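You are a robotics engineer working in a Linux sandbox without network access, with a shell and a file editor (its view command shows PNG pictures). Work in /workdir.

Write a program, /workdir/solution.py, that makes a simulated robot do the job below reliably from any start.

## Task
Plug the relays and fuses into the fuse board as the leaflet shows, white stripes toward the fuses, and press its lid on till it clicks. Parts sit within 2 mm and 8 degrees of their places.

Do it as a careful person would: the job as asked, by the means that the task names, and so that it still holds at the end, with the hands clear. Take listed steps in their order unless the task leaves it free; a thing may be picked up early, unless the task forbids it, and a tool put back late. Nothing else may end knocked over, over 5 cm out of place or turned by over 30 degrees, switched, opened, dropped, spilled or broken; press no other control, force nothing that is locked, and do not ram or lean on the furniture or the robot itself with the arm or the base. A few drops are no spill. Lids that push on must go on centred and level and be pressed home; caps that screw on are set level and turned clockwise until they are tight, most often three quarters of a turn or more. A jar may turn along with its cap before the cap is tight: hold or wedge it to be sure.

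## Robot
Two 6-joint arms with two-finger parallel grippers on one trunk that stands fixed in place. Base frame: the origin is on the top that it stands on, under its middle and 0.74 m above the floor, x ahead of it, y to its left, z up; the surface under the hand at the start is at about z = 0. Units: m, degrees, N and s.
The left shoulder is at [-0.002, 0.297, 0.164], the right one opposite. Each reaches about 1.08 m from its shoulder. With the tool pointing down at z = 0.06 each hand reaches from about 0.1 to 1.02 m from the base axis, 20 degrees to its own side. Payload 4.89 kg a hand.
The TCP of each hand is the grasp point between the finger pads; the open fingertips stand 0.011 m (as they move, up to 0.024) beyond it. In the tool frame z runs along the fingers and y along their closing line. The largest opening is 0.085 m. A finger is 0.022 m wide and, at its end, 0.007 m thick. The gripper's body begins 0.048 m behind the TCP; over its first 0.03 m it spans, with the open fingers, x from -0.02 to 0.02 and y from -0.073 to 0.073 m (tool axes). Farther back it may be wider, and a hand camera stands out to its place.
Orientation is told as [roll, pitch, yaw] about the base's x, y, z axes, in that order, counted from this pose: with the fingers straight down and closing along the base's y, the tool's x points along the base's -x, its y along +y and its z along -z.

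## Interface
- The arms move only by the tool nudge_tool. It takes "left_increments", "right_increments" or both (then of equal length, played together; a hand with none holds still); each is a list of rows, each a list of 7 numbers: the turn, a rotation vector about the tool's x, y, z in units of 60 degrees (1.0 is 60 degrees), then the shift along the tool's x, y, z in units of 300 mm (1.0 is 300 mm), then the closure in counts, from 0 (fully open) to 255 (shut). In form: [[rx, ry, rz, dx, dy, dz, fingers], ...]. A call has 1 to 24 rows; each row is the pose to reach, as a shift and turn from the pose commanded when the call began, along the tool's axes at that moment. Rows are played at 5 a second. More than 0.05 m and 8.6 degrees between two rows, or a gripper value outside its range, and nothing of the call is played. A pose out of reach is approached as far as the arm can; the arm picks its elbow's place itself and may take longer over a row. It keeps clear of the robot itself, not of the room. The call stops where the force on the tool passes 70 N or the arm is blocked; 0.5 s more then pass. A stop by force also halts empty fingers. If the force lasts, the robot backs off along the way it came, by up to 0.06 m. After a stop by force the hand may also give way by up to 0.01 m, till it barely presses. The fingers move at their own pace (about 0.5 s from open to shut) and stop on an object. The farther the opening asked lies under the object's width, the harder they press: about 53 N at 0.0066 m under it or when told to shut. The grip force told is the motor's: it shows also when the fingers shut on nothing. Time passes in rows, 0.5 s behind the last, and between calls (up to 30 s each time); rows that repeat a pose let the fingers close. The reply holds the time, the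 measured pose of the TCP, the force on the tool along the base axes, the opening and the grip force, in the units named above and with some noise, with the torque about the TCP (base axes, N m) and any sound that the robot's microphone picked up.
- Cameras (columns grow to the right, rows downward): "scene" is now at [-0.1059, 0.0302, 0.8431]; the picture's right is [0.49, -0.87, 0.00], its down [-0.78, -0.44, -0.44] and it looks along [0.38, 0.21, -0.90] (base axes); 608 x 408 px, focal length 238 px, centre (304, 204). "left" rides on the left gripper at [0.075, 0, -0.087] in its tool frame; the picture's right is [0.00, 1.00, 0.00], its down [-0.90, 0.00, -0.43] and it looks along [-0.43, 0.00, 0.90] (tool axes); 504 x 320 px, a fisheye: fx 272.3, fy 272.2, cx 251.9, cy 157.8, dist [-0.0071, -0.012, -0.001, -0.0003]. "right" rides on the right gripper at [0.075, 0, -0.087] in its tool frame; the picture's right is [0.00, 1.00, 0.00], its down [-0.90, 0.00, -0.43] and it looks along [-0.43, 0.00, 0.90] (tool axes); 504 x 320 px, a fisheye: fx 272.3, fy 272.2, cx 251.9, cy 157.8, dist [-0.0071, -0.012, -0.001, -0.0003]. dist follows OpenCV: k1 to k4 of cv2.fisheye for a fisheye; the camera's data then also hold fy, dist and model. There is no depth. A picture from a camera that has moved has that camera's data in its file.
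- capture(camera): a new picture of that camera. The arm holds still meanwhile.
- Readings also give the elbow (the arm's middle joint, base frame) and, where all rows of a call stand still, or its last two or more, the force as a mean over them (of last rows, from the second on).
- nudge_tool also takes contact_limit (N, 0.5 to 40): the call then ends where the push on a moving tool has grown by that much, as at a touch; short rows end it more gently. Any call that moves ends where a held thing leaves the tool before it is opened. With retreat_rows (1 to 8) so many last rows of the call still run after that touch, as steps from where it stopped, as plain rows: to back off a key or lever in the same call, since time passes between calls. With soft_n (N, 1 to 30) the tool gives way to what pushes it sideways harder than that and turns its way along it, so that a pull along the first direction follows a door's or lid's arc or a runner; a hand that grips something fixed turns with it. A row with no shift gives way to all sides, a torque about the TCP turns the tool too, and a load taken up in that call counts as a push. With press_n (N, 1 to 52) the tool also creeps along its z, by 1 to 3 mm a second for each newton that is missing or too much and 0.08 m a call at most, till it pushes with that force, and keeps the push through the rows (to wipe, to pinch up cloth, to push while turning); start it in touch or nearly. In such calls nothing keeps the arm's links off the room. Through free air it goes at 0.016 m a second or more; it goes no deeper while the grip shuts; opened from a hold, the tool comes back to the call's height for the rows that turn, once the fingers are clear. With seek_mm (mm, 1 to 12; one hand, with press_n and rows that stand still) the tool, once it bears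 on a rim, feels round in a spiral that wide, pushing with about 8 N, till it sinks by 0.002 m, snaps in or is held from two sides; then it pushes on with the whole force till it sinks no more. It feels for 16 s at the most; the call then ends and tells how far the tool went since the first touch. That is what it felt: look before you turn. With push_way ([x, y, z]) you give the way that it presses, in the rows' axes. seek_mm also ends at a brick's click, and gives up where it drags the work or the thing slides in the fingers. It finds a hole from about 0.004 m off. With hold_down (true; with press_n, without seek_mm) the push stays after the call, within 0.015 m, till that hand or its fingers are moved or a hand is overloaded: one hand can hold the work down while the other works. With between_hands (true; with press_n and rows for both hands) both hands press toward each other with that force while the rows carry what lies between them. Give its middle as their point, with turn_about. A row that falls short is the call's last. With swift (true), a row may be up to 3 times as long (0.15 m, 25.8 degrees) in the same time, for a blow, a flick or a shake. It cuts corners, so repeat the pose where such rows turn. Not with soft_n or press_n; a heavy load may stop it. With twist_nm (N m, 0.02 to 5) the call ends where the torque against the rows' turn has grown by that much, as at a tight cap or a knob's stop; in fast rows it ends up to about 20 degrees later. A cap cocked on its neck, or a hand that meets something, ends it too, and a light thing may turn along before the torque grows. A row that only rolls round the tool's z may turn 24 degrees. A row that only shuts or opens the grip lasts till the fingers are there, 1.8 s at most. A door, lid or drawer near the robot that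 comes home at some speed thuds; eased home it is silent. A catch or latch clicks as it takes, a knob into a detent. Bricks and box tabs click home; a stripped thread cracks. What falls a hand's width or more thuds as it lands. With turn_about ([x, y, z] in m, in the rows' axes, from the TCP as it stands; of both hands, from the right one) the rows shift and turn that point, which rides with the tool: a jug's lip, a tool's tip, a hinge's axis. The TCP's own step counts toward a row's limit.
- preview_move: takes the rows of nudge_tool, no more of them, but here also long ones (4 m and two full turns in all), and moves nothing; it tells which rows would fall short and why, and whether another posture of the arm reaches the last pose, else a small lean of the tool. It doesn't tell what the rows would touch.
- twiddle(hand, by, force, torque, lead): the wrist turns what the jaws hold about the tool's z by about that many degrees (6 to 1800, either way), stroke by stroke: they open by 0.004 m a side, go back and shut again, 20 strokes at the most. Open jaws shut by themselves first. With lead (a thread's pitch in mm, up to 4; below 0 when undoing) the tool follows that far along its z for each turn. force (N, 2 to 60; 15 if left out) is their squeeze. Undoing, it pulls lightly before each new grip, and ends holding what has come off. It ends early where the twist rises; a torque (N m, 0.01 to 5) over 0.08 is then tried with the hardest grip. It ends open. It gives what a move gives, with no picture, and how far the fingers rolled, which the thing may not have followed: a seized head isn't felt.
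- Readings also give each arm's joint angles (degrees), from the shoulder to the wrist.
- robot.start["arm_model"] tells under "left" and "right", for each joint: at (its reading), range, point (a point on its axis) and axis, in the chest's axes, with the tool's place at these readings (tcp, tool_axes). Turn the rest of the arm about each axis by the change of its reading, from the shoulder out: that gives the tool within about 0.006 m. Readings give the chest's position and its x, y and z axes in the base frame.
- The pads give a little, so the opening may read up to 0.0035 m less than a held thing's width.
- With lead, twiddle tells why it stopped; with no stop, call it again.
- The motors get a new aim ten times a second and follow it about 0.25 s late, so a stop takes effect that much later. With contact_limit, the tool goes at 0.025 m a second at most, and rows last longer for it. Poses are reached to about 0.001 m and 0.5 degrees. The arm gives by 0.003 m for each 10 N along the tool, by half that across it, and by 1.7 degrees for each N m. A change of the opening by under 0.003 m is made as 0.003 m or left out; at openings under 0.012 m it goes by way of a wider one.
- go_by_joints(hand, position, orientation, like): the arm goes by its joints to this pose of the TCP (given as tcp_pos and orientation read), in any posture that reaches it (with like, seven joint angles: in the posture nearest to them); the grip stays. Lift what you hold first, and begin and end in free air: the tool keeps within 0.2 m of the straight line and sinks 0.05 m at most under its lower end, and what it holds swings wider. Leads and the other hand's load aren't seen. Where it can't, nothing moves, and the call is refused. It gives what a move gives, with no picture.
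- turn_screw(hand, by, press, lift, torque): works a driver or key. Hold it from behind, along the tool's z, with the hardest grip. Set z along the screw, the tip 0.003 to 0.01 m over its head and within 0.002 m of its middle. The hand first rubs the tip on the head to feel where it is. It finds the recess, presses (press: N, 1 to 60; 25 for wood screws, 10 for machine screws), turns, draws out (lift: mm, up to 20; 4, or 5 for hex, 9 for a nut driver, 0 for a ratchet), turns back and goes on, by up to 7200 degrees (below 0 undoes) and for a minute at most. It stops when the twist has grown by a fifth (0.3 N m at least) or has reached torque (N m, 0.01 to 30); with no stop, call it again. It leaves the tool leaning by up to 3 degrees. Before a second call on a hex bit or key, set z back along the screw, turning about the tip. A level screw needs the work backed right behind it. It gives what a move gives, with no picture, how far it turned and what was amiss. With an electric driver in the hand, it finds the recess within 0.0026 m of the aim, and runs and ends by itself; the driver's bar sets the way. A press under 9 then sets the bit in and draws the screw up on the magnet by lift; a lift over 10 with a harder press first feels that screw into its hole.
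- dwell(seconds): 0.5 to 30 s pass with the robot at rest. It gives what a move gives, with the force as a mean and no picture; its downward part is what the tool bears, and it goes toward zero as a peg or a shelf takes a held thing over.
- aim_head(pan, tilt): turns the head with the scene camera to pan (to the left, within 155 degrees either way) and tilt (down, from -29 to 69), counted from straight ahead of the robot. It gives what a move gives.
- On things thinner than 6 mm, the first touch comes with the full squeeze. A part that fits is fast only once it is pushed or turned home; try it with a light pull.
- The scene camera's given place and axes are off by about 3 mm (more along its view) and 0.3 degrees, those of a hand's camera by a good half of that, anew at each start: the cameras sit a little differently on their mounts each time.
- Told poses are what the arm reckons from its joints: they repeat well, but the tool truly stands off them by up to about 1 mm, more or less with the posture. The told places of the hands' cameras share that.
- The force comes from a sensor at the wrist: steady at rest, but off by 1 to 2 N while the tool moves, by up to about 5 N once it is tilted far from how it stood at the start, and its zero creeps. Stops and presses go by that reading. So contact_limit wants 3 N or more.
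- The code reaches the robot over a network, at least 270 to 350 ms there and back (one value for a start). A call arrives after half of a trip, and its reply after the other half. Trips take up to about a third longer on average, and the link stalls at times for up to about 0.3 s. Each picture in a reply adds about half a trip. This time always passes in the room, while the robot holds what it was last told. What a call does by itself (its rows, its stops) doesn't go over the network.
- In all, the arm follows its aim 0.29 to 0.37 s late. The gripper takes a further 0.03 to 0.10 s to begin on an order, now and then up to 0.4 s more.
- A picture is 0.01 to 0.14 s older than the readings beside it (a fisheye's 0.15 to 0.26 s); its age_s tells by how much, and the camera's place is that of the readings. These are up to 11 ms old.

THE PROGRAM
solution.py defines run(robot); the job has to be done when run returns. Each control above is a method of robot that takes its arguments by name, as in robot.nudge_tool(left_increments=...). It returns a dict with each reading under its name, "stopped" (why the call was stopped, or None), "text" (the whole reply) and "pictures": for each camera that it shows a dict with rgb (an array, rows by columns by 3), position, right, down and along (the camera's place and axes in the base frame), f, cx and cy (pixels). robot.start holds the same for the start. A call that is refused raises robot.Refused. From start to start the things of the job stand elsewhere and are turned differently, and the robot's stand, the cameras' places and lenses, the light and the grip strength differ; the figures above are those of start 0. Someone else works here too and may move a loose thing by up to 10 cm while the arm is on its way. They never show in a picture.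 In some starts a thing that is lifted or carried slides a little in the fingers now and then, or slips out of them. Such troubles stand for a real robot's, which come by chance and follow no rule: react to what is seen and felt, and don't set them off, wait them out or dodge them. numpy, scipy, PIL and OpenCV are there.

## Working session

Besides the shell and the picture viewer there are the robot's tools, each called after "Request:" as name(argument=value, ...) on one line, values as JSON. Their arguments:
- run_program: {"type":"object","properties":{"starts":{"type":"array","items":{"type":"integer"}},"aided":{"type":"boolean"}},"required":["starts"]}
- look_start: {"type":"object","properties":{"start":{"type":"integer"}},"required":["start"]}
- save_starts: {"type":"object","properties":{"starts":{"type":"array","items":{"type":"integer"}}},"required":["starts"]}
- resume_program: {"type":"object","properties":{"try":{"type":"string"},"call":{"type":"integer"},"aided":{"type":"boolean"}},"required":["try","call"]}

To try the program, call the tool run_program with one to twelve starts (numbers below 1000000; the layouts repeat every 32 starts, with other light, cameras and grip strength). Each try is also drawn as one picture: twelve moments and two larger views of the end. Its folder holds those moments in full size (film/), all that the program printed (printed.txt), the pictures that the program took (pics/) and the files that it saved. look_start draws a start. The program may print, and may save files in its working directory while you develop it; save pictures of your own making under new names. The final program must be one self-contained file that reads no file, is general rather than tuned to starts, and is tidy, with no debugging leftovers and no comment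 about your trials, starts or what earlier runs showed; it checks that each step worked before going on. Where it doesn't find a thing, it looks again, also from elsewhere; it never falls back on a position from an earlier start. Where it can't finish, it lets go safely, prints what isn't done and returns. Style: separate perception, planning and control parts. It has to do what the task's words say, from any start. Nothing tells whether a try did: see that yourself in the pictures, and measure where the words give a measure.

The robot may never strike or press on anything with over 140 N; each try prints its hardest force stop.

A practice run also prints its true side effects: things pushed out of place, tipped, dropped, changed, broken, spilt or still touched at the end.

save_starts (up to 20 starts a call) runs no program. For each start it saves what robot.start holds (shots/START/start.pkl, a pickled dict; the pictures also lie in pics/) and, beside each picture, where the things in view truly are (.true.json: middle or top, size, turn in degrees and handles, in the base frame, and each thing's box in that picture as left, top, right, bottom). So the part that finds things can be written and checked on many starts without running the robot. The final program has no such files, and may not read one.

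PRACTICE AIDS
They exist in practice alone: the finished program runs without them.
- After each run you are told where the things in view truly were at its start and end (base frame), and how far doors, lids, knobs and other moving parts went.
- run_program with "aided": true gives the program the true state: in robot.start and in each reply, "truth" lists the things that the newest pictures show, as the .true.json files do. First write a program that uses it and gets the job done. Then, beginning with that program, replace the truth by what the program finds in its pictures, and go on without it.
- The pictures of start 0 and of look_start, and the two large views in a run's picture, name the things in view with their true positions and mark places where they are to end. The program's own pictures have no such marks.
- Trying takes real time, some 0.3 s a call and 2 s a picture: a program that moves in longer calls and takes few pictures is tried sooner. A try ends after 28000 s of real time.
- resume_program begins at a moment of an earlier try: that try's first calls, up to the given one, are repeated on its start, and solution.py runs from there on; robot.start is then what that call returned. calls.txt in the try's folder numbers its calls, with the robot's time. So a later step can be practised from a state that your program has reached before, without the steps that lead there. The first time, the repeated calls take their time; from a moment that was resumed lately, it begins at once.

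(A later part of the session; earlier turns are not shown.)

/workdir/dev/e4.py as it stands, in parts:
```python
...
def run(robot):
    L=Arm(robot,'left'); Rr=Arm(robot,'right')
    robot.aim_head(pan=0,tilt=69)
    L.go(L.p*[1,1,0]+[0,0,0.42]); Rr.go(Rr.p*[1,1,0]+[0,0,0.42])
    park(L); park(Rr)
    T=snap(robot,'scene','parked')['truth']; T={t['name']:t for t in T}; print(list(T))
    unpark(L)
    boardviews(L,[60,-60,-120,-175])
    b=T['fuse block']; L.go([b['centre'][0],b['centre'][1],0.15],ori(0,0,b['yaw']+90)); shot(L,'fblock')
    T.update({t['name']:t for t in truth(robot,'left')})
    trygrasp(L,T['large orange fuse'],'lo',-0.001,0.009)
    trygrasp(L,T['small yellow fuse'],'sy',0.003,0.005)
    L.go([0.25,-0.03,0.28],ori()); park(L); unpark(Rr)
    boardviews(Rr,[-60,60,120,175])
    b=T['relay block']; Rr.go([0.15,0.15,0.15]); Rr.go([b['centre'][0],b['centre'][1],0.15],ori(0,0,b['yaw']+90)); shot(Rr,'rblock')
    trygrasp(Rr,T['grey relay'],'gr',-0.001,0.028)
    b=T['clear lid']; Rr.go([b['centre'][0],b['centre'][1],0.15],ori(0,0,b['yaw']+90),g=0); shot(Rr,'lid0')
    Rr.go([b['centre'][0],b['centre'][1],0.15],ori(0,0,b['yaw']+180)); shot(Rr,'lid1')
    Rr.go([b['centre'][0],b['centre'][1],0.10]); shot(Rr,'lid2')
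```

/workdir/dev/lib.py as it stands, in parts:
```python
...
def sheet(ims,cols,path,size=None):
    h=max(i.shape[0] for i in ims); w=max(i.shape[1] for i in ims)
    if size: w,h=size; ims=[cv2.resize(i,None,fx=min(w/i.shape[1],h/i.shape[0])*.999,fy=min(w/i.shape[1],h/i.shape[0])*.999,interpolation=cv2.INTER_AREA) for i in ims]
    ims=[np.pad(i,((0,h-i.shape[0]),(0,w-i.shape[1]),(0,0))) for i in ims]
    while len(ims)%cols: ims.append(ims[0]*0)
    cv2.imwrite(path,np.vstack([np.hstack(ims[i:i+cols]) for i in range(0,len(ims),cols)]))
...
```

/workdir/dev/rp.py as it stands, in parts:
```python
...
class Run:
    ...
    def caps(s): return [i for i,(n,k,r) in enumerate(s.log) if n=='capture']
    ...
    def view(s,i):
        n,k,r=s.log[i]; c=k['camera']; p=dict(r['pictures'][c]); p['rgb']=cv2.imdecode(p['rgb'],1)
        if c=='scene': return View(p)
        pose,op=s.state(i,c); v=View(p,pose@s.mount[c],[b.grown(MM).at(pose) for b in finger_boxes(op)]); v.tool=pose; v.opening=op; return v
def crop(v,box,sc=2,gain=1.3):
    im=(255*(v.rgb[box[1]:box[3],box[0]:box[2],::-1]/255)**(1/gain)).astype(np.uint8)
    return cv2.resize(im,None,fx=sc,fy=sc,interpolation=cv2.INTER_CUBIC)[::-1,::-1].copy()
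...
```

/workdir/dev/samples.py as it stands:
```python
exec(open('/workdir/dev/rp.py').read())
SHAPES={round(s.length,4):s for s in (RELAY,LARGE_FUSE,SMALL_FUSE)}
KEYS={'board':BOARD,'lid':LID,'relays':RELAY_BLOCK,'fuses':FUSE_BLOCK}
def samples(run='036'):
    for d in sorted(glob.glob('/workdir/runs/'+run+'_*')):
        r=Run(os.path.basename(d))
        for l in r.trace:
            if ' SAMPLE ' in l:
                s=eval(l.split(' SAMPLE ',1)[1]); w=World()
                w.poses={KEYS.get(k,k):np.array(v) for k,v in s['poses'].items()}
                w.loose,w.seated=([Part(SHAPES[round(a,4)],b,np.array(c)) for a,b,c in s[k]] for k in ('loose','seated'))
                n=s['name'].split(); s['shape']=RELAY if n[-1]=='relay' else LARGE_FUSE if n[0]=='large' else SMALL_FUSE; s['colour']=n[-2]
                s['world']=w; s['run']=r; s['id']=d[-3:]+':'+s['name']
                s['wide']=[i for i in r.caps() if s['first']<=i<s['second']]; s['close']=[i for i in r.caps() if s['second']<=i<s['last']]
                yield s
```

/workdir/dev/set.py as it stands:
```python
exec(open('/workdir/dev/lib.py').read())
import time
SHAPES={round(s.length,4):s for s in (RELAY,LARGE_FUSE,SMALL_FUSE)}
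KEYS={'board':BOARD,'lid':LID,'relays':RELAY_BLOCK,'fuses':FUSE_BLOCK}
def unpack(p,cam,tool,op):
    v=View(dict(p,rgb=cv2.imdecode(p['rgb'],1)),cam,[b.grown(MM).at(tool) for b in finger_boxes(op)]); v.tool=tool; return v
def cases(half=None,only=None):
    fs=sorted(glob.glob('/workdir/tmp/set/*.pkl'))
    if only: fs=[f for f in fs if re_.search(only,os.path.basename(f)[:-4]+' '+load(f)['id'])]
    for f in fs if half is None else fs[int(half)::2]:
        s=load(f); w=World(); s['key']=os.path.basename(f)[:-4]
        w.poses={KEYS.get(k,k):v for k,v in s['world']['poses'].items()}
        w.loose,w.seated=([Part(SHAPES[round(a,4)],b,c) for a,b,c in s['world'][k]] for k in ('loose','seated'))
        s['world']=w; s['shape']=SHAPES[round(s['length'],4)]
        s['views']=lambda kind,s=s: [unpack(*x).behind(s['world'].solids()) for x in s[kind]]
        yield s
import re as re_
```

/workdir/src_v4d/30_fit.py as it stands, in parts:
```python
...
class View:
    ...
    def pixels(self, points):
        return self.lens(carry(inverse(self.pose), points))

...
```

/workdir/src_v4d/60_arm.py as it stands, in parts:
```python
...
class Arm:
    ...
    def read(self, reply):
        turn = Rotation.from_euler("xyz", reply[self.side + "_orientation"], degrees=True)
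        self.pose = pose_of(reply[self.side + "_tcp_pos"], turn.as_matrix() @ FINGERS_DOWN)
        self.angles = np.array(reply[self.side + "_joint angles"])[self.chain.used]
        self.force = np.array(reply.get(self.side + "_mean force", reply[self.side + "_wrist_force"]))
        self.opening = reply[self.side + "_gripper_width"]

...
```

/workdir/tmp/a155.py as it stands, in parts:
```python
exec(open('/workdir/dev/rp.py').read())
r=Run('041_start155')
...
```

View /workdir/runs/041_start155/film.png

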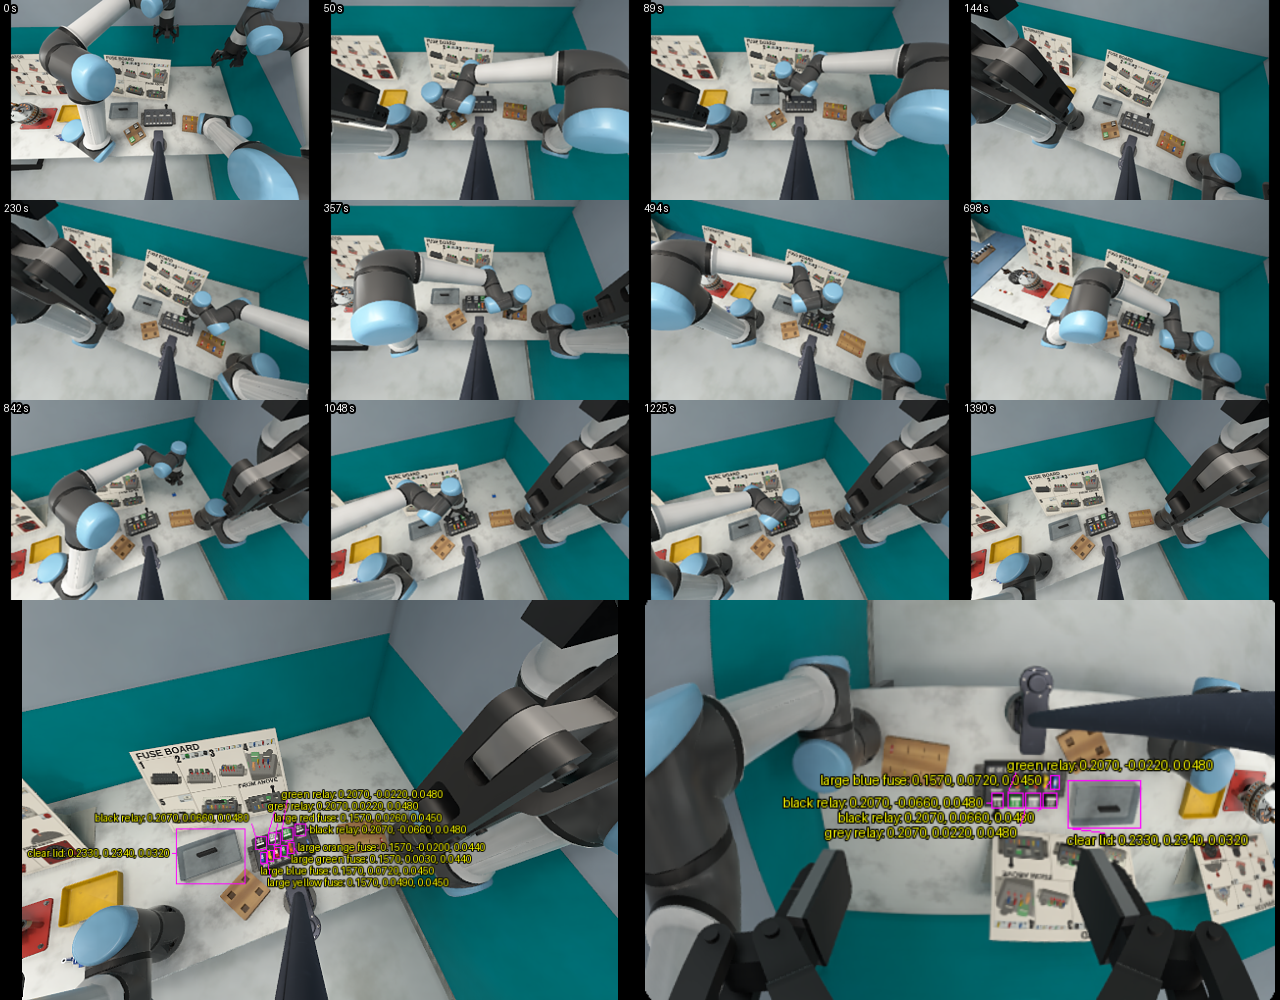

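```bash
cd /workdir; cat src/45_strays.py src/40_models.py
```

```text
# ----------------------------------------------------------------------------
# Perception: a relay or fuse that has fallen
# ----------------------------------------------------------------------------

RESTS = [*(turned(x=x) for x in (0, 25, -25, 65, 90)), *(turned(y=y) for y in (25, -25, 90)),
         *(turned(x=90) @ turned(z=z) for z in (30, 60))]


def spot_patches(views, shape, colour, bases):
    """Points clear of the arms' bases at which the views agree on a patch of this colour; the likeliest first."""
    area = away_from(bases, WORK_AREA.points(0.005), 0.125)
    rows = np.array([area + z * MM * UP for z in (4, 14, 23, 32, 44, 56)])
    total, shown = np.zeros((2, *rows.shape[:2]))
    for view in views:
        size = shape.height * view.focal[0] / view.pose[2, 3]
        like = cv2.morphologyEx(likeness(view.tones, colour), cv2.MORPH_CLOSE, view.window(0.008))
        patch = cv2.GaussianBlur(like, (0, 0), size / 4) - cv2.GaussianBlur(like, (0, 0), size)
        seen = view.in_sight(rows)
        total += seen * view.sample(view.pixels(rows), patch)
        shown += seen
    points, scores = rows.reshape(-1, 3), (total / (shown + 1.5)).ravel()
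    for _ in range(10):
        point = points[scores.argmax()]
        if scores.max() > 0.06:
            yield point
        scores[np.linalg.norm(points[:, :2] - point[:2], axis=1) < 0.025] = 0


def views_onto(views, colour, point):
    """The views in which this colour shows at this point."""
    near = Box(shifted(*point), np.zeros(3), np.zeros(3))
    probe = near.grown(4 * MM).points(4 * MM)[None]
    return [view.narrowed(near.grown(0.03)) for view in views
            if mean_in_sight(view, probe, likeness(view.sample(view.pixels(probe), view.tones), colour))[0] > 0.15]


def refit(views, part, spread, reaches=(3, 2, 1.5)):
    """Sights a part near its pose."""
    fit = fit_pose(views, part_model(part.shape), part.pose, spread, reaches)
    return Sighting(fit.pose, fit.support + agreement(views, replace(part, pose=fit.pose))[0])


def fit_body(views, shape, colour, point, reach, boxes):
    """Sights a part's body that lies somehow within reach of this point, outside the boxes.

    A relay's stripe counts only where it faces up.
    """
    views = views_onto(views, colour, point)

    def best_guess(point, rests, yaws, reach, judge):
        guesses = [Part(shape if rest[2, 2] > 0.8 else replace(shape, keyed=False), colour,
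                        level_pose(*point, yaw) @ rest @ shifted(*-shape.middle)) for rest in rests for yaw in yaws]
        shifts = grid_of([-reach] * 3, [reach] * 3, 5 * MM)
        scores = np.array([judge(views, guess, shifts) for guess in guesses])
        best = guesses[scores.max(1).argmax()]
        return replace(best, pose=shifted(*shifts[scores.max(0).argmax()]) @ best.pose)

    def is_free(fit):
        return all(box.distance(carry(fit.pose, shape.middle)) > shape.width / 3 - 4 * MM for box in boxes)

    if len(views) < 2:
        return Sighting()
    point = best_guess(point, [turned(), turned(x=90)], range(0, 180, 30), reach, filling).middle
    guesses = (best_guess(point, [rest], range(0, 360, 15), 3 * MM, agreement) for rest in RESTS)
    fits = (refit(views, guess, [3 * MM] * 3 + [10] * 3, (8, 5, 3, 2, 1.5)) for guess in guesses)
    return max(filter(is_free, fits), key=lambda fit: fit.score, default=Sighting())


def mark_edges(shape):
    """The outlines of a part's blades and of its stripe."""
    edges = patch_edges(*STRIPE, 1, shape.height) if shape.keyed else NO_EDGES
    for x, y, length, width in BLADES[shape]:
        rim = [(x + side * length / 2, y + side * width / 2, -down * shape.pins)
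               for side, down in ((-1, 0), (-1, 1), (1, 1), (1, 0))]
        edges = sum((line_edges(a, b, MM, 0.7 * MM) for a, b in zip(rim, rim[1:])), edges)
    return edges


def facing_by_marks(views, shape, pose):
    """Of the poses in which a part's body looks as in this one, that in which its blades and stripe show.

    A fuse can't stand on its blades.
    """
    marks, views = mark_edges(shape), [view.behind([shape.box(pose).grown(-1.2 * MM)]) for view in views]
    poses = [pose @ pose_of(shape.middle - axes @ shape.middle, axes)
             for axes in Rotation.create_group("O" if shape.keyed else "D2").as_matrix()]
    return max((pose for pose in poses if shape.keyed or pose[2, 2] < 0.9),
               key=lambda pose: mean_of_views([sharpness(view, lambda eye: marks, pose) for view in views])[0])


def laid_level(part, boxes):
    """The part turned onto its lowest face, and set on the bench or the box under it if that is near."""
    up, middle = part.pose[2, :3], shifted(*part.shape.middle)
    turn = Rotation.align_vectors(up, nearest_axis(up))[0]
    part = replace(part, pose=part.pose @ middle @ pose_of(axes=turn.as_matrix()) @ inverse(middle))
    tops = [carry(box.pose, box.high)[2] for box in boxes if box.hides(part.middle, part.middle * [1, 1, 0])]
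    drop = part.foot - max(tops, default=0.0)
    return replace(part, pose=shifted(z=-drop) @ part.pose) if abs(drop) < 5 * MM else part


def fit_stray(views, body, boxes):
    """The part whose bare body lies so among the boxes. It lies level unless the views speak against that."""
    views = views_onto(views, body.colour, body.middle) or views
    part = replace(body, pose=facing_by_marks(views, body.shape, body.pose))
    free = refit(views, part, [MM] * 3 + [3] * 3)
    part = laid_level(replace(part, pose=free.pose), boxes)
    level = refit(views, part, level_spread(MM, 2, part.pose[2, :3]))
    trace("free, level", free.score, level.score)
    return replace(part, pose=level.pose if level.score > free.score - 0.2 else free.pose)

# ----------------------------------------------------------------------------
# Perception: edge models of the things, and measuring them with a hand camera
# ----------------------------------------------------------------------------

NO_SHIFT = np.zeros((1, 3))


def box_edges(shape, eye, pitch, dark=False):
    """The edges of a rounded box that show from the eye. A dark box is darker than what is behind it."""
    middle, core = (shape.low + shape.high) / 2, (shape.high - shape.low) / 2 - shape.rounding
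    edges = NO_EDGES
    for axis in range(3):
        along = np.eye(3)[axis] * core
        for signs in itertools.product((-1, 1), repeat=2):
            out = np.insert(signs, axis, 0)
            beyond = np.delete(out * (eye - middle) - core, axis)
            facing = beyond > shape.rounding
            if facing.any():
                normal = out * np.insert(unit(np.ones(2) if facing.all() else np.abs(beyond[::-1])), axis, 0)
                line = middle + out * core + shape.rounding * normal
                edges += line_edges(line - along, line + along, pitch, 0.7 * MM, normal * (dark and not facing.all()))
    return edges


def outline_model(shape, pitch=0.004):
    def model(eye):
        edges = box_edges(shape, eye, pitch, dark=True)
        return edges.where(edges.brighter.any(1))
    return model


def part_model(shape):
    stripe = patch_edges(*STRIPE, 1, shape.height) if shape.keyed else NO_EDGES
    return lambda eye: box_edges(shape, eye, 1.5 * MM) + stripe.where(np.full(len(stripe.point), eye[2] > 0.04))


def handle_model(eye):
    return outline_model(HANDLE, 1.5 * MM)(eye - LID.height * UP).at(shifted(z=LID.height))


def lid_model(eye):
    return handle_model(eye) + outline_model(LID, 0.005)(eye)


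def model_of(part):
    return lid_model if part.shape == LID else part_model(part.shape)


def board_marks():
    """The slots and white bars on the board's top."""
    slots_and_bar = ((8, 0, 2.3, 7.8, -1), (0, 8.4, 7.8, 2.3, -1), (0, -8.4, 7.8, 2.3, -1), (-8.3, 0, 7.8, 2.3, -1),
                     (-15.85, 0, 2.3, 23.5, 1))
    marks = [(socket.x + x * MM, socket.y + y * MM, length * MM, width * MM, shade)
             for socket in RELAY_SOCKETS for x, y, length, width, shade in slots_and_bar]
    marks += [(socket.x, socket.y, socket.shape.length - 3.2 * MM, 2.3 * MM, -1) for socket in FUSE_SOCKETS]
    return sum((patch_edges(*mark) for mark in marks), NO_EDGES)


def mean_in_sight(view, points, values):
    """For each row of points, the mean of the values at those that show; NaN where too few do."""
    seen = view.in_sight(points)
    return np.where(seen.sum(-1) >= 6, (values * seen).sum(-1) / np.maximum(seen.sum(-1), 1), np.nan)


def mean_of_views(scores):
    """The mean of the views' scores, over the views that have one."""
    return np.nansum(scores, 0) / np.maximum(np.isfinite(scores).sum(0), 1)


def sharpness(view, model, pose, shifts=NO_SHIFT):
    """For each shift of the model from this pose, how much of its edges lies on edges in the picture."""
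    edges = model(carry(inverse(pose), view.pose[:3, 3])).at(pose)
    normal, sign = normals_of(view, edges)
    points = shifts[:, None] + edges.point
    pixels = view.pixels(points)
    rise = view.sample(pixels + normal, view.tones) - view.sample(pixels - normal, view.tones)
    strength = np.where(sign == 0, np.sqrt((rise ** 2).mean(-1)), np.maximum(sign * rise.mean(-1), 0))
    return mean_in_sight(view, points, strength / (strength + 0.06))


def fit_outline(views, model, pose):
    """Fits a large level thing whose place is known to a centimetre or two."""
    rough = fit_pose(views, model, pose, level_spread(0.01, 3), (20, 12))
    return fit_pose(views, model, rough.pose, level_spread(0.01, 3), (6, 3, 2))


def handle_contrast(views, poses):
    """For each of these poses of the lid's handle, how much darker it shows there than the lid around it."""
    probes = HANDLE.box(np.eye(4)).grown(-2 * MM).points(0.02), ring_points(HANDLE, 0.009) * [1, 1, 0]
    inside, around = (probe @ poses[:, :3, :3].swapaxes(1, 2) + poses[:, None, :3, 3] for probe in probes)
    contrast = np.zeros(len(poses))
    for view in views:
        light = np.log(view.tones.max(2) + 0.05)
        dark, pale = (np.percentile(view.sample(view.pixels(points), light), share, axis=1)
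                      for points, share in ((inside, 70), (around, 30)))
        contrast += (pale - dark) * view.in_sight(inside.mean(1))
    return contrast


def fit_fallen_lid(views, guesses):
    """Fits a lid that lies tilted on something, near one of these poses on the bench.

    Its handle is sought first, and the outline is then fitted from several rolls about the handle.
    """
    random, best = np.random.default_rng(0), shifted(z=LID.height + 0.025) @ np.array(guesses)
    for spread in ([0.03, 0.03, 0.018, 10, 10, 12], [0.005, 0.01, 0.003, 5, 5, 4]):
        steps = np.array([stepped(step) for step in random.normal(0, spread, (30000 // len(best), 6))])
        poses = (best[:, None] @ steps).reshape(-1, 4, 4)
        best = poses[handle_contrast(views, poses).argsort()[-100:]]
    starts = [handle @ turned(y=roll) @ shifted(z=-LID.height)
              for handle, roll in zip(best[::-2], itertools.cycle((0, 15, -15, 30, -30)))]
    fits = [fit_pose(views, lid_model, pose, [0.01] * 3 + [6] * 3, (16, 12, 8, 5, 3, 2)) for pose in starts]
    trace("fallen", np.sort([fit.support for fit in fits])[::-3])
    return max(fits, key=lambda fit: fit.support)


def calibrate(views, board):
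    """Fits the board and the hand camera's true mounting at once, from views at several turns of the hand.

    Gives the pose of the board's top, the camera's correction, and the share of the marks found.
    """
    def fit_from(top):
        def seen_as(step):
            return [inverse(view.pose @ stepped(step[6:])) @ top @ stepped(step[:6]) for view in views]

        board_spread, camera_spread = [5 * MM, 5 * MM, 0.01 * MM, 0.2, 0.2, 2], [2 * MM] * 3 + [0.3] * 3
        fit = fit_step(views, lambda eye: marks, seen_as, board_spread + camera_spread, (9, 6, 4, 3, 2, 1.5))
        trace("calibrate", fit.step * np.tile([1e3, 1e3, 1e3, 1, 1, 1], 2), fit.support)
        return top @ stepped(fit.step[:6]), stepped(fit.step[6:]), fit.support

    marks, rough = board_marks(), fit_outline(views, outline_model(BOARD), board).pose
    guesses = [board] + [rough @ shifted(x * MM, y * MM) for x, y in ((0, 0), (4, 0), (-4, 0), (0, 4), (0, -4))]
    return max((fit_from(guess @ shifted(z=BOARD.height)) for guess in guesses), key=lambda fit: fit[2])


def presence(view, part, shifts=NO_SHIFT):
    """For each shift of the part, how well its colour fills its outline in the picture and ends there."""
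    outline = outline_model(part.shape, 3 * MM)(carry(inverse(part.pose), view.pose[:3, 3]))
    inside = part.box().grown(-1.2 * MM).points(part.shape.height / 4)
    around = carry(part.pose, outline.point + 2.5 * MM * outline.brighter)
    filled, spilled = (mean_in_sight(view, points, likeness(view.sample(view.pixels(points), view.tones), part.colour))
                       for points in (shifts[:, None] + inside, shifts[:, None] + around))
    return filled - 0.7 * spilled


def filling(views, part, shifts=NO_SHIFT):
    return mean_of_views([presence(view, part, shifts) for view in views])


def agreement(views, part, shifts=NO_SHIFT):
    """For each shift of the part, how well the views that show it agree with it, from 0 to about 1."""
    edges = mean_of_views([sharpness(view, model_of(part), part.pose, shifts) for view in views])
    return edges if part.shape == LID else (edges + filling(views, part, shifts)) / 2


def facing_by_stripe(views, pose):
    """A standing relay's pose, turned by as many quarters as puts its white stripe where it shows."""
    x, y, length, width = STRIPE
    middle, core = np.array([x, y, RELAY.height]), np.array([length / 5, width / 2.5, 0])
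    stripe = grid_of(middle - core, middle + core, MM)

    def whiteness(pose):
        points = carry(pose, stripe)
        return sum(np.percentile(view.sample(view.pixels(points)[None]).min(-1), 15) for view in views)

    return max((pose @ turned(z=quarter) for quarter in (0, 90, 180, 270)), key=whiteness)


def evidence(views, part):
    """How well the part shows in the best view. Glare makes black look grey, so grey is judged by the worst."""
    scores = np.concatenate([presence(view.unlettered() if part.shape.keyed else view, part) for view in views])
    return (min if part.colour == "grey" else max)(scores[np.isfinite(scores)], default=0.0)


def read_pockets(views, block, pose):
    """For each pocket of the block at this pose, the part that stands in it, or None."""
    parts = [[Part(socket.shape, socket.colour, pose @ shifted(*pocket, block.shape.height))
              for socket in block.sockets] for pocket in block.pockets]
    scores = np.array([[max(evidence(views, part), 0.0) for part in row] for row in parts])
    found = [parts[row][column] if scores[row, column] > 0.3 else None
             for row, column in zip(*linear_sum_assignment(-scores))]
    trace("scores", scores[linear_sum_assignment(-scores)])
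    for part in found:
        if part is not None and part.shape.keyed:
            showing = [view for view in views if view.in_sight(part.pose[None, :3, 3])[0]]
            part.pose = facing_by_stripe(showing, part.pose)
    return found


def measure(views, part, reach, rise=0.0):
    """The exact pose of a part that stands level, up to `reach` beside its pose and `rise` above it; or None."""
    shifts = grid_of((-reach, -reach, 0), (reach, reach, rise), MM)
    pose = shifted(*shifts[agreement(views, part, shifts).argmax()]) @ part.pose
    fit = fit_pose(views, model_of(part), pose, level_spread(MM, 2, pose[2, :3]), (3, 2, 1.5))
    score = agreement(views, replace(part, pose=fit.pose))[0]
    trace("measure", part.colour, step_between(part.pose, fit.pose) * [1e3, 1e3, 1e3, 1, 1, 1], fit.support, score)
    return fit.pose if fit.support + score > (1.0 if part.shape.keyed else 0.85) else None


def slide_of(view, part):
    """How far a held part has slid down from where it should be."""
    slides = np.arange(-3, 15, 0.5) * MM
    scores = agreement([view], part, -slides[:, None] * UP)
    slide = slides[scores.argmax()]
    trace("slide", slide * 1e3, scores.max())
    return slide if abs(slide) > 1.6 * MM else 0.0
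```

```bash
cd /workdir; sed -n 166,200p runs/041_start155/trace.txt | grep -v "sweep\|box "; echo ------; grep -v "sweep\|box " runs/041_start158/trace.txt | awk '/TROUBLE injected/{c++} c>=2' | cut -c1-150 | head -90
```

```text
[251] TROUBLE injected
[265] measure blue [ 0.12 -1.54 12.7  -0.   -0.   -0.21] 0.384 0.177
[272] locate [ 131.72 -241.81] -8.224 0.936
[272] scores [0.96 0.   0.   0.   0.01 1.   0.   0.94]
[272] parts [('red', 19, -8), ('yellow', 19, -8), ('blue', 19, -8)]
[293] patch [170. -60.  44.] 1.586
[306] stray 1.529
[306] free, level 1.522 1.536
[306] lies [168.54 -57.17  44.39] [-0.  1. -0.]
[310] transfer [ 340.   -199.2     4.45] [0. 1. 0.] 0.0000
[310] hold blue 0.0000 -21.391
[313] measure blue [ 0.02  0.    0.16 -0.    0.36 -0.  ] 0.808 0.756
[314] settle [-0.16  0.38 -0.05]
[315] push 2 -1.200 [-0.08  0.   -0.21] False
[322] slide 1.000 0.812
[323] settle [-0.44 -0.45  0.36]
[324] push 2 0.900 [-0.62  1.15  2.75] False
[327] lies [ 340.   -210.      4.45] [0. 1. 0.]
[329] transfer [  99.31 -256.32   18.  ] [ 0. -0.  1.] 45.002
[329] hold blue 45.000 90.000
[333] measure blue [-0.33 -0.    0.1  -0.    0.67 -0.  ] 0.639 0.797
[334] settle [0.21 0.27 0.39]
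[335] push 2 -0.600 [ 0.59  1.64 -1.3 ] False
[341] slide -0.500 0.486
------
[421] TROUBLE injected
[435] measure yellow [-0.45 -0.52  1.86 -0.   -0.    0.22] 0.333 0.150
[442] locate [ 196.32 -282.22] -6.889 0.921
[442] scores [0.   0.   0.   0.   0.01 0.   0.   0.15]
[442] parts []
[463] patch [ 215. -225.   23.] 1.582
[476] stray 1.676
[476] free, level 1.680 1.428
[476] lies [ 215.32 -223.6    20.39] [-0.06  0.97  0.22]
[480] transfer [  54.   -210.      2.55] [0. 1. 0.] 15.000
[480] hold yellow 4.466 85.545
[483] measure yellow [ 1.16 -0.13  0.92  0.   -0.31 -0.  ] 0.531 0.752
[484] settle [-0.18 -0.22  0.13]
[485] push 2 -0.200 [-0.34  0.18  0.62] False
[487] TROUBLE the fingers did not close on it
[503] measure yellow [ 0.18  0.61  1.86 -0.    0.   -0.15] 0.298 0.161
[510] locate [ 196.   -282.33] -6.704 0.912
[510] scores [0.   0.   0.   0.28 0.   0.   0.   0.  ]
[510] parts []
[531] patch [ 190. -220.   23.] 1.653
[544] stray 1.589
[544] free, level 1.616 1.444
[544] lies [ 189.63 -220.89   20.55] [-0. -1. -0.]
[553] transfer [  54.   -210.      2.55] [ 0. -1.  0.] 0.0000
[553] hold yellow 0.0000 85.639
[556] measure yellow [ 0.2   0.   -0.52  0.   -0.33 -0.  ] 0.837 0.727
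[557] settle [-0.64 -0.22 -0.04]
[558] push 2 -1.100 [0.   0.48 0.75] False
[564] slide 0.500 0.800
[565] settle [-0.14 -0.3   0.8 ]
[566] push 2 0.800 [-0.16  0.49  3.66] False
[569] lies [  60.   -210.      2.55] [ 0. -1.  0.]
[576] transfer [ 223.58 -304.71   18.  ] [-0.  0.  1.] 30.001
[576] hold yellow 60.000 -0.0000
[579] measure yellow [-0.08  0.    0.09 -0.   -0.35  0.  ] 0.837 0.894
[580] settle [-0.12 -0.47 -0.1 ]
[581] push 2 -0.500 [-0.44  1.2   1.66] False
[587] slide 0.0000 0.875
[588] settle [-0.09  0.31 -0.08]
[589] push 12 -4.400 [ 0.74 -0.08 -0.49] False
[590] push 2 1.100 [0.14 0.45 3.67] False
[593] lies [ 223.58 -304.71   24.  ] [-0.  0.  1.]
[594] hold yellow 0.0012 -96.704
[597] measure yellow [-0.38 -0.19  0.   -0.   -0.   -0.19] 0.633 0.750
[598] settle [-0.23 -0.05 -0.24]
[603] slide 0.0000 0.682
[604] settle [0.32 0.38 0.01]
[605] push 12 -4.400 [-0.61  0.04  0.22] False
[606] push 18 0.300 [-3.75  2.21 18.54] False
[607] push 28 0.200 [-5.32  4.42 26.93] False
[608] push 38 0.200 [-3.76  6.35 37.15] False
[609] push 48 0.1000 [-5.07  8.98 47.56] False
[610] push 56 -2.600 [-4.94  7.95 48.21] False
[612] push -5 2.100 [-0.67  0.1   0.33] False
[613] TROUBLE it does not click home
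[617] slide -2.000 0.665
[618] settle [-0.11  0.12 -0.5 ]
[619] push 12 -4.600 [-0.33 -0.21  0.59] False
[620] push 2 -0.500 [-0.56  0.38  1.39] False
[636] measure yellow [-0.14  0.63  1.86 -0.    0.    0.06] 0.289 0.160
[643] locate [ 196.08 -283.82] -5.757 0.798
[643] scores [0.   0.   0.   0.   0.03 0.95 0.   0.  ]
[643] parts [('yellow', 19, -6)]
[650] measure yellow [-1.31  0.61 -0.    0.   -0.   -0.4 ] 0.763 0.786
[651] hold yellow 0.0012 -95.757
[654] measure yellow [-1.21  0.19  0.    0.   -0.   -0.29] 0.714 0.734
[655] settle [ 0.04 -0.13 -0.04]
[660] slide 2.000 0.694
[661] settle [-0.28 -0.57  0.01]
[662] push 12 -4.100 [-0.91 -0.01  0.54] False
[663] push 18 -1.900 [-1.81  4.06 13.58] False
[664] push 28 -1.900 [-0.68  5.63 21.26] False
[665] push 38 -1.900 [-2.22  8.47 32.01] False
[666] push 48 -2.000 [-3.76 10.47 42.25] False
[667] push 56 -2.100 [-5.19  9.03 47.25] False
[669] push -5 2.000 [-1.33  0.45  0.55] False
[670] TROUBLE it does not click home
[674] slide -2.500 0.686
[675] settle [-0.15 -0.01  0.3 ]
[676] push 12 -4.800 [-0.63  0.51  0.23] False
[677] push 2 0.400 [-0.57  1.27  3.68] False
[702] measure yellow [ 0.02  0.49  0.93 -0.    0.    0.14] 0.298 0.155
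[709] locate [ 196.02 -283.77] -5.840 0.960
[709] scores [0.   0.   0.   0.   0.04 0.95 0.   0.  ]
[709] parts [('yellow', 19, -6)]
[716] measure yellow [-1.56  0.91  0.    0.   -0.   -0.37] 0.781 0.790
[717] hold yellow 0.0016 -95.840
[720] measure yellow [-1.23  0.16  0.    0.   -0.   -0.2 ] 0.776 0.745
[721] settle [-0.18 -0.24  0.26]
[726] slide 2.000 0.709
```

```bash
cd /workdir; cat > tmp/b155.py <<'EOF'
exec(open('/workdir/dev/rp.py').read())
ims=[]
for name,key,lo,hi,pt in (('041_start155','large blue',294,356,None),('041_start158','small yellow',532,600,None)):
    r=Run(name)
    for i in r.caps():
        if lo<=i<=hi:
            ts=[t for t in r.log[i][2].get('truth',[]) if key in t['name']]
            print(name,i,[(t['centre'],t.get('tilt'),t['yaw']) for t in ts])
            if ts:
                v=r.view(i); px=v.pixels(np.array([ts[0]['centre']]))[0].astype(int)
                h=45
                x0,y0=max(px[0]-h,0),max(px[1]-h,0)
                im=crop(v,(x0,y0,x0+2*h,y0+2*h),3); cv2.putText(im,str(i),(5,20),0,0.7,(0,0,255),2); ims.append(im)
sheet(ims,6,'tmp/o.png',(270,270))
EOF
python tmp/b155.py
```

```text
041_start155 295 [([0.166, -0.063, 0.044], 90, -100.0)]
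041_start155 298 [([0.166, -0.063, 0.044], 90, -100.0)]
041_start155 301 [([0.166, -0.063, 0.044], 90, -100.0)]
041_start155 304 [([0.166, -0.063, 0.044], 90, -100.0)]
041_start155 312 [([0.166, -0.063, 0.044], 90, -100.0)]
041_start155 321 [([0.34, -0.203, 0.028], 90, -87.0)]
041_start155 332 [([0.34, -0.203, 0.004], 90, 90.0)]
041_start155 340 [([0.099, -0.259, 0.046], 3, 82.0)]
041_start155 354 [([0.096, -0.265, 0.022], 90, 140.0)]
041_start158 533 [([0.19, -0.218, 0.021], 90, -91.0)]
041_start158 536 [([0.19, -0.218, 0.021], 90, -91.0)]
041_start158 539 [([0.19, -0.218, 0.021], 90, -91.0)]
041_start158 542 [([0.19, -0.218, 0.021], 90, -91.0)]
041_start158 555 [([0.19, -0.218, 0.021], 90, -91.0)]
041_start158 563 [([0.064, -0.21, 0.02], 90, -12.0)]
041_start158 578 [([0.064, -0.21, 0.003], 90, -180.0)]
041_start158 586 [([0.224, -0.305, 0.046], 179, -97.0)]
041_start158 596 [([0.224, -0.305, 0.027], 180, -97.0)]
```

View /workdir/tmp/o.png

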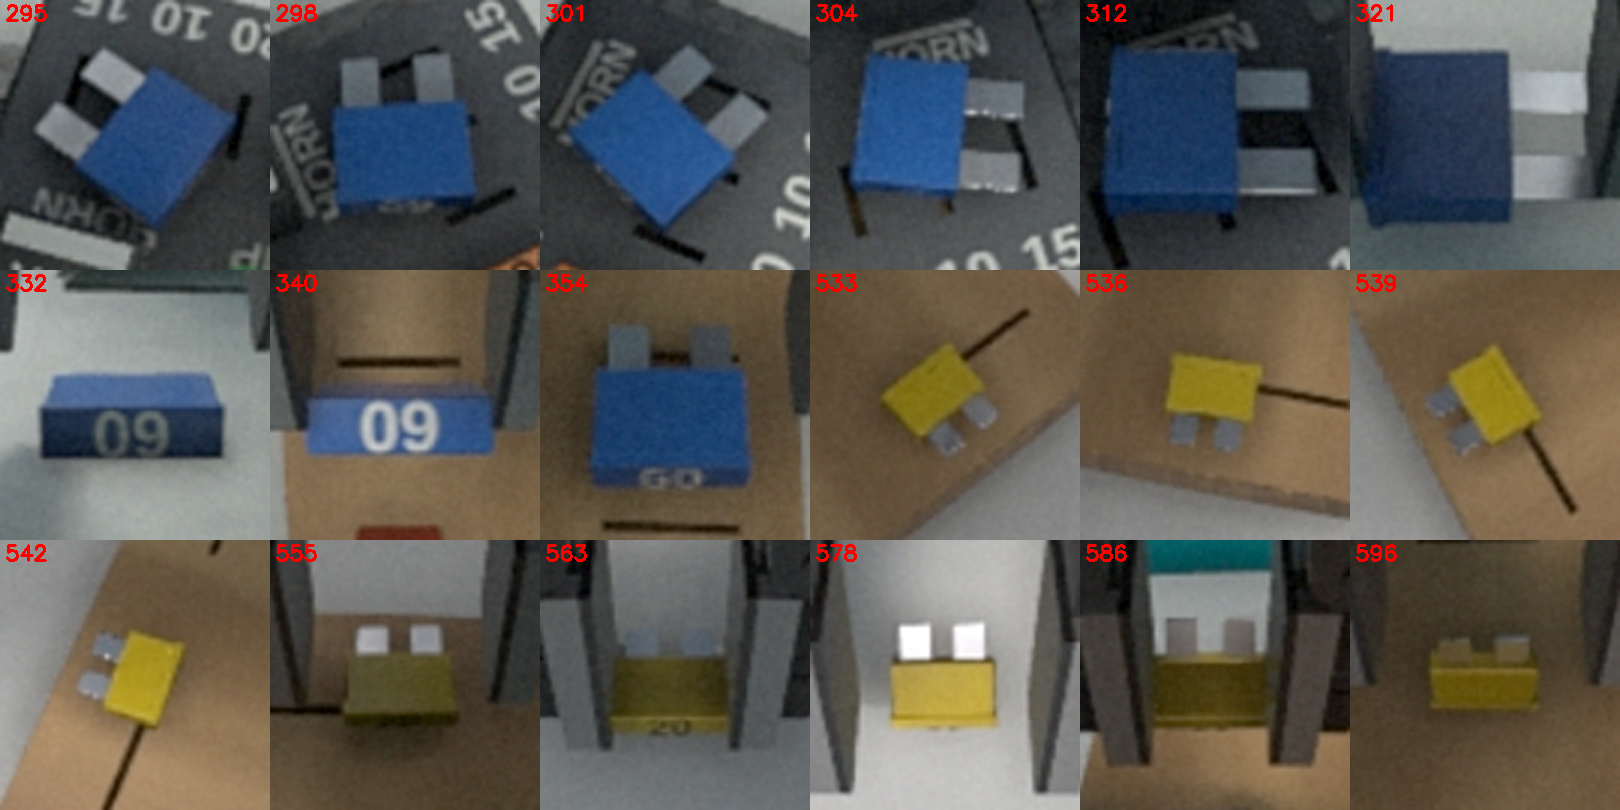

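```bash
cd /workdir; cat dev/mkset.py dev/w5.py dev/two.sh; ls tmp/set | wc -l; ls tmp/set | tr '\n' ' '; nproc; grep -l "transfer" runs/03[89]*/trace.txt runs/04*/trace.txt | while read f; do awk -v f=$f '/transfer/{t=1} /SEATED|step /{t=0} /lies/{t=0} t&&/ seek /{print f, $0}' $f; done
```

```text
exec(open('/workdir/dev/samples.py').read())
import re
OUT='/workdir/tmp/set'; os.makedirs(OUT,exist_ok=True)
def pack(r,i):
    n,k,rep=r.log[i]; c=k['camera']; pose,op=r.state(i,c); return (rep['pictures'][c],pose@r.mount[c],pose,op)
def wdump(w): return dict(poses={next((n for n,k in KEYS.items() if k==t),t):p for t,p in w.poses.items()},loose=[(p.shape.length,p.colour,p.pose) for p in w.loose],seated=[(p.shape.length,p.colour,p.pose) for p in w.seated])
def slim(start): return {k:v for k,v in start.items()}
k=0
if '036' in sys.argv:
  for n,s in enumerate(samples()):
    if s['truth'] and s['truth']['centre'][2]>0 and n not in (2,4,6,8,20,21,41,44,45):
        r=s['run']; pickle.dump(dict(id=s['id'],length=s['shape'].length,colour=s['colour'],truth=s['truth'],origin=np.array(s['origin']),world=wdump(s['world']),wide=[pack(r,i) for i in s['wide']],close=[pack(r,i) for i in s['close']],start=r.start),open(f'{OUT}/a{n:02d}.pkl','wb'))
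for run in [a for a in sys.argv[1:] if a!='036']:
  for d in [d for d in sorted(glob.glob('/workdir/runs/'+run+'_*')) if os.path.exists(d+'/log.pkl')]:
    r=Run(os.path.basename(d)); L=r.trace; at=lambda l:int(l[1:l.index(']')])
    for j,l in enumerate(L):
        if ' INJECT ' not in l: continue
        colour,length=l.split()[3],float(l.split()[4]); shape=SHAPES[length]
        stop=next((m for m in range(j+1,len(L)) if ' step ' in L[m] or ' INJECT ' in L[m]),len(L))
        pl=[m for m in range(j,stop) if ' patch ' in L[m]]
        if not pl: continue
        i=at(L[pl[0]]); caps=[c for c in r.caps() if at(l)<c<i]
        scene=[c for c in caps if r.log[c][1]['camera']=='scene']
        wide=[c for c in caps[-6:] if r.log[c][1]['camera']!='scene' and r.view(c).tool[2,3]>0.13]
        top=list(r.board.values())[0]; w=World(); first=[c for c in r.caps() if r.log[c][1]['camera']=='scene'][0]
        err=shifted(*find_things(r.view(first),BASES,None,True)[BOARD][:2,3]-top[:2,3]); v=r.view(scene[0]); v.pose=inverse(err)@v.pose
        w.poses=find_things(v,BASES,top@shifted(z=-.04),True)
        socket=[s for s in RELAY_SOCKETS+FUSE_SOCKETS if s.shape==shape and s.colour==colour][0]; block=block_of(socket)
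        loc=[L[m] for m in range(j,pl[0]) if ' locate ' in L[m]][-1]; x,y,yaw=map(float,re.findall(r'-?\d+\.\d*',loc)[:3]); w.poses[block]=level_pose(x/1e3,y/1e3,0,yaw)
        name=('' if shape==RELAY else 'large ' if shape==LARGE_FUSE else 'small ')+colour+(' relay' if shape==RELAY else ' fuse')
        T=[]
        for c in caps:
            for t,p in zip([t for t in r.log[c][2]['truth'] if t['name'].split()[-1] in('relay','fuse')],truth_parts(r,c)):
                if all(np.linalg.norm(np.array(t['centre'])-u['centre'])>.004 for u,_ in T): T.append((t,p))
        pockets=[w.poses[block]@shifted(*q,0.018) for q in block.pockets]; truth=None
        for t,p in T:
            if t.get('tilt',0)<5 and min(np.linalg.norm(p.pose[:3,3]-(top@s.place)[:3,3]) for s in RELAY_SOCKETS+FUSE_SOCKETS)<.003: w.seated.append(p)
            elif t.get('tilt',0)<5 and min(np.linalg.norm(p.pose[:3,3]-q[:3,3]) for q in pockets)<.004: w.loose.append(p)
            elif t['name']==name and (truth is None or True) and not (t.get('tilt',0)<5 and abs(p.pose[2,3]-.018)<.002): truth=t
        if truth is None: print(d[-3:],name,'no truth'); continue
        before=[p for c in r.caps() if c<at(l) for p in truth_parts(r,c) if p.shape==shape and p.colour==colour and min(np.linalg.norm(p.pose[:3,3]-q[:3,3]) for q in pockets)<.004]
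        li=[m for m in range(j,stop) if ' lies ' in L[m]]
        close=[c for c in r.caps() if c<at(L[li[0]])][-4:] if li else []
        pickle.dump(dict(id=d[-3:]+':'+name,length=length,colour=colour,truth=truth,origin=before[-1].pose if before else None,world=wdump(w),wide=[pack(r,c) for c in wide],close=[pack(r,c) for c in close],start=r.start),open(f'{OUT}/{run[1:]}_{k:02d}.pkl','wb'))
        print(k,d[-3:],name,truth['centre'],truth.get('tilt'),len(wide),len(close),len(w.loose),len(w.seated),bool(before),flush=True); k+=1
exec(open('/workdir/dev/set.py').read())
F={}
def centre(p,shape): return carry(p,(0,0,(shape.height-shape.pins)/2))
for s in cases(sys.argv[1],sys.argv[2] if len(sys.argv)>2 else None):
    T=[]; W=s['views']('wide'); V=s['views']('close'); c=np.array(s['truth']['centre']); t0=time.time(); B=s['world'].obstacles(); sh,co=s['shape'],s['colour']; p=None
    for i,q in enumerate(spot_patches(W,sh,co,BASES)):
        if np.linalg.norm((q-c)[:2])>0.04: continue
        f=fit_body(W,sh,co,q,0.015,B); T.append('%d: %.2f'%(i,f.score))
        if f.score>1.1:
            if not V: p=Part(sh,co,f.pose); T.append('wide only'); break
            g=fit_body(V,sh,co,carry(f.pose,sh.middle),0.0,B); T.append('+%.2f'%g.score)
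            if f.score+g.score>2.55: p=fit_stray(V,Part(sh,co,g.pose),B); break
    F[s['key']]=None if p is None or not V else p.pose
    print(s['key'],s['id'],s['truth']['centre'],s['truth']['tilt'],None if p is None else ((centre(p.pose,p.shape)-c)*1e3).round(1),p and round(tilt_of(p.pose)),' '.join(T),'%.0f s'%(time.time()-t0),flush=True)
    pickle.dump(F,open('/tmp/fit_%s.pkl'%sys.argv[1],'wb'))
#!/bin/sh
cd /workdir; (OMP_NUM_THREADS=1 timeout 1500 python $1 0 $2 > /tmp/a.txt 2>&1 &  OMP_NUM_THREADS=1 timeout 1500 python $1 1 $2 > /tmp/b.txt 2>&1; wait); sort /tmp/a.txt /tmp/b.txt
83
37_00.pkl 37_01.pkl 37_02.pkl 37_03.pkl 37_04.pkl 37_05.pkl 37_06.pkl 37_07.pkl 37_08.pkl 37_09.pkl 37_10.pkl 37_11.pkl 37_12.pkl 37_13.pkl 37_14.pkl 37_15.pkl 37_16.pkl 37_17.pkl 37_18.pkl 37_19.pkl 37_20.pkl 37_21.pkl 37_22.pkl 38_00.pkl 38_01.pkl 38_02.pkl 38_03.pkl 38_04.pkl 38_05.pkl 38_06.pkl 38_07.pkl 38_08.pkl 38_09.pkl 38_10.pkl 38_11.pkl 39_00.pkl 39_01.pkl 39_02.pkl 39_03.pkl 39_04.pkl 39_05.pkl 39_06.pkl 39_07.pkl 39_08.pkl 39_09.pkl 39_10.pkl 39_11.pkl 39_12.pkl 39_13.pkl 39_14.pkl 39_15.pkl 39_16.pkl a00.pkl a01.pkl a03.pkl a05.pkl a07.pkl a09.pkl a10.pkl a11.pkl a12.pkl a19.pkl a22.pkl a23.pkl a24.pkl a25.pkl a26.pkl a27.pkl a28.pkl a29.pkl a31.pkl a32.pkl a33.pkl a34.pkl a35.pkl a36.pkl a37.pkl a38.pkl a39.pkl a40.pkl a42.pkl a43.pkl a46.pkl 2
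runs/041_start155/trace.txt [346] seek [  98.6 -236.2   58.6] [ 0.94 -0.22  9.66] False
```

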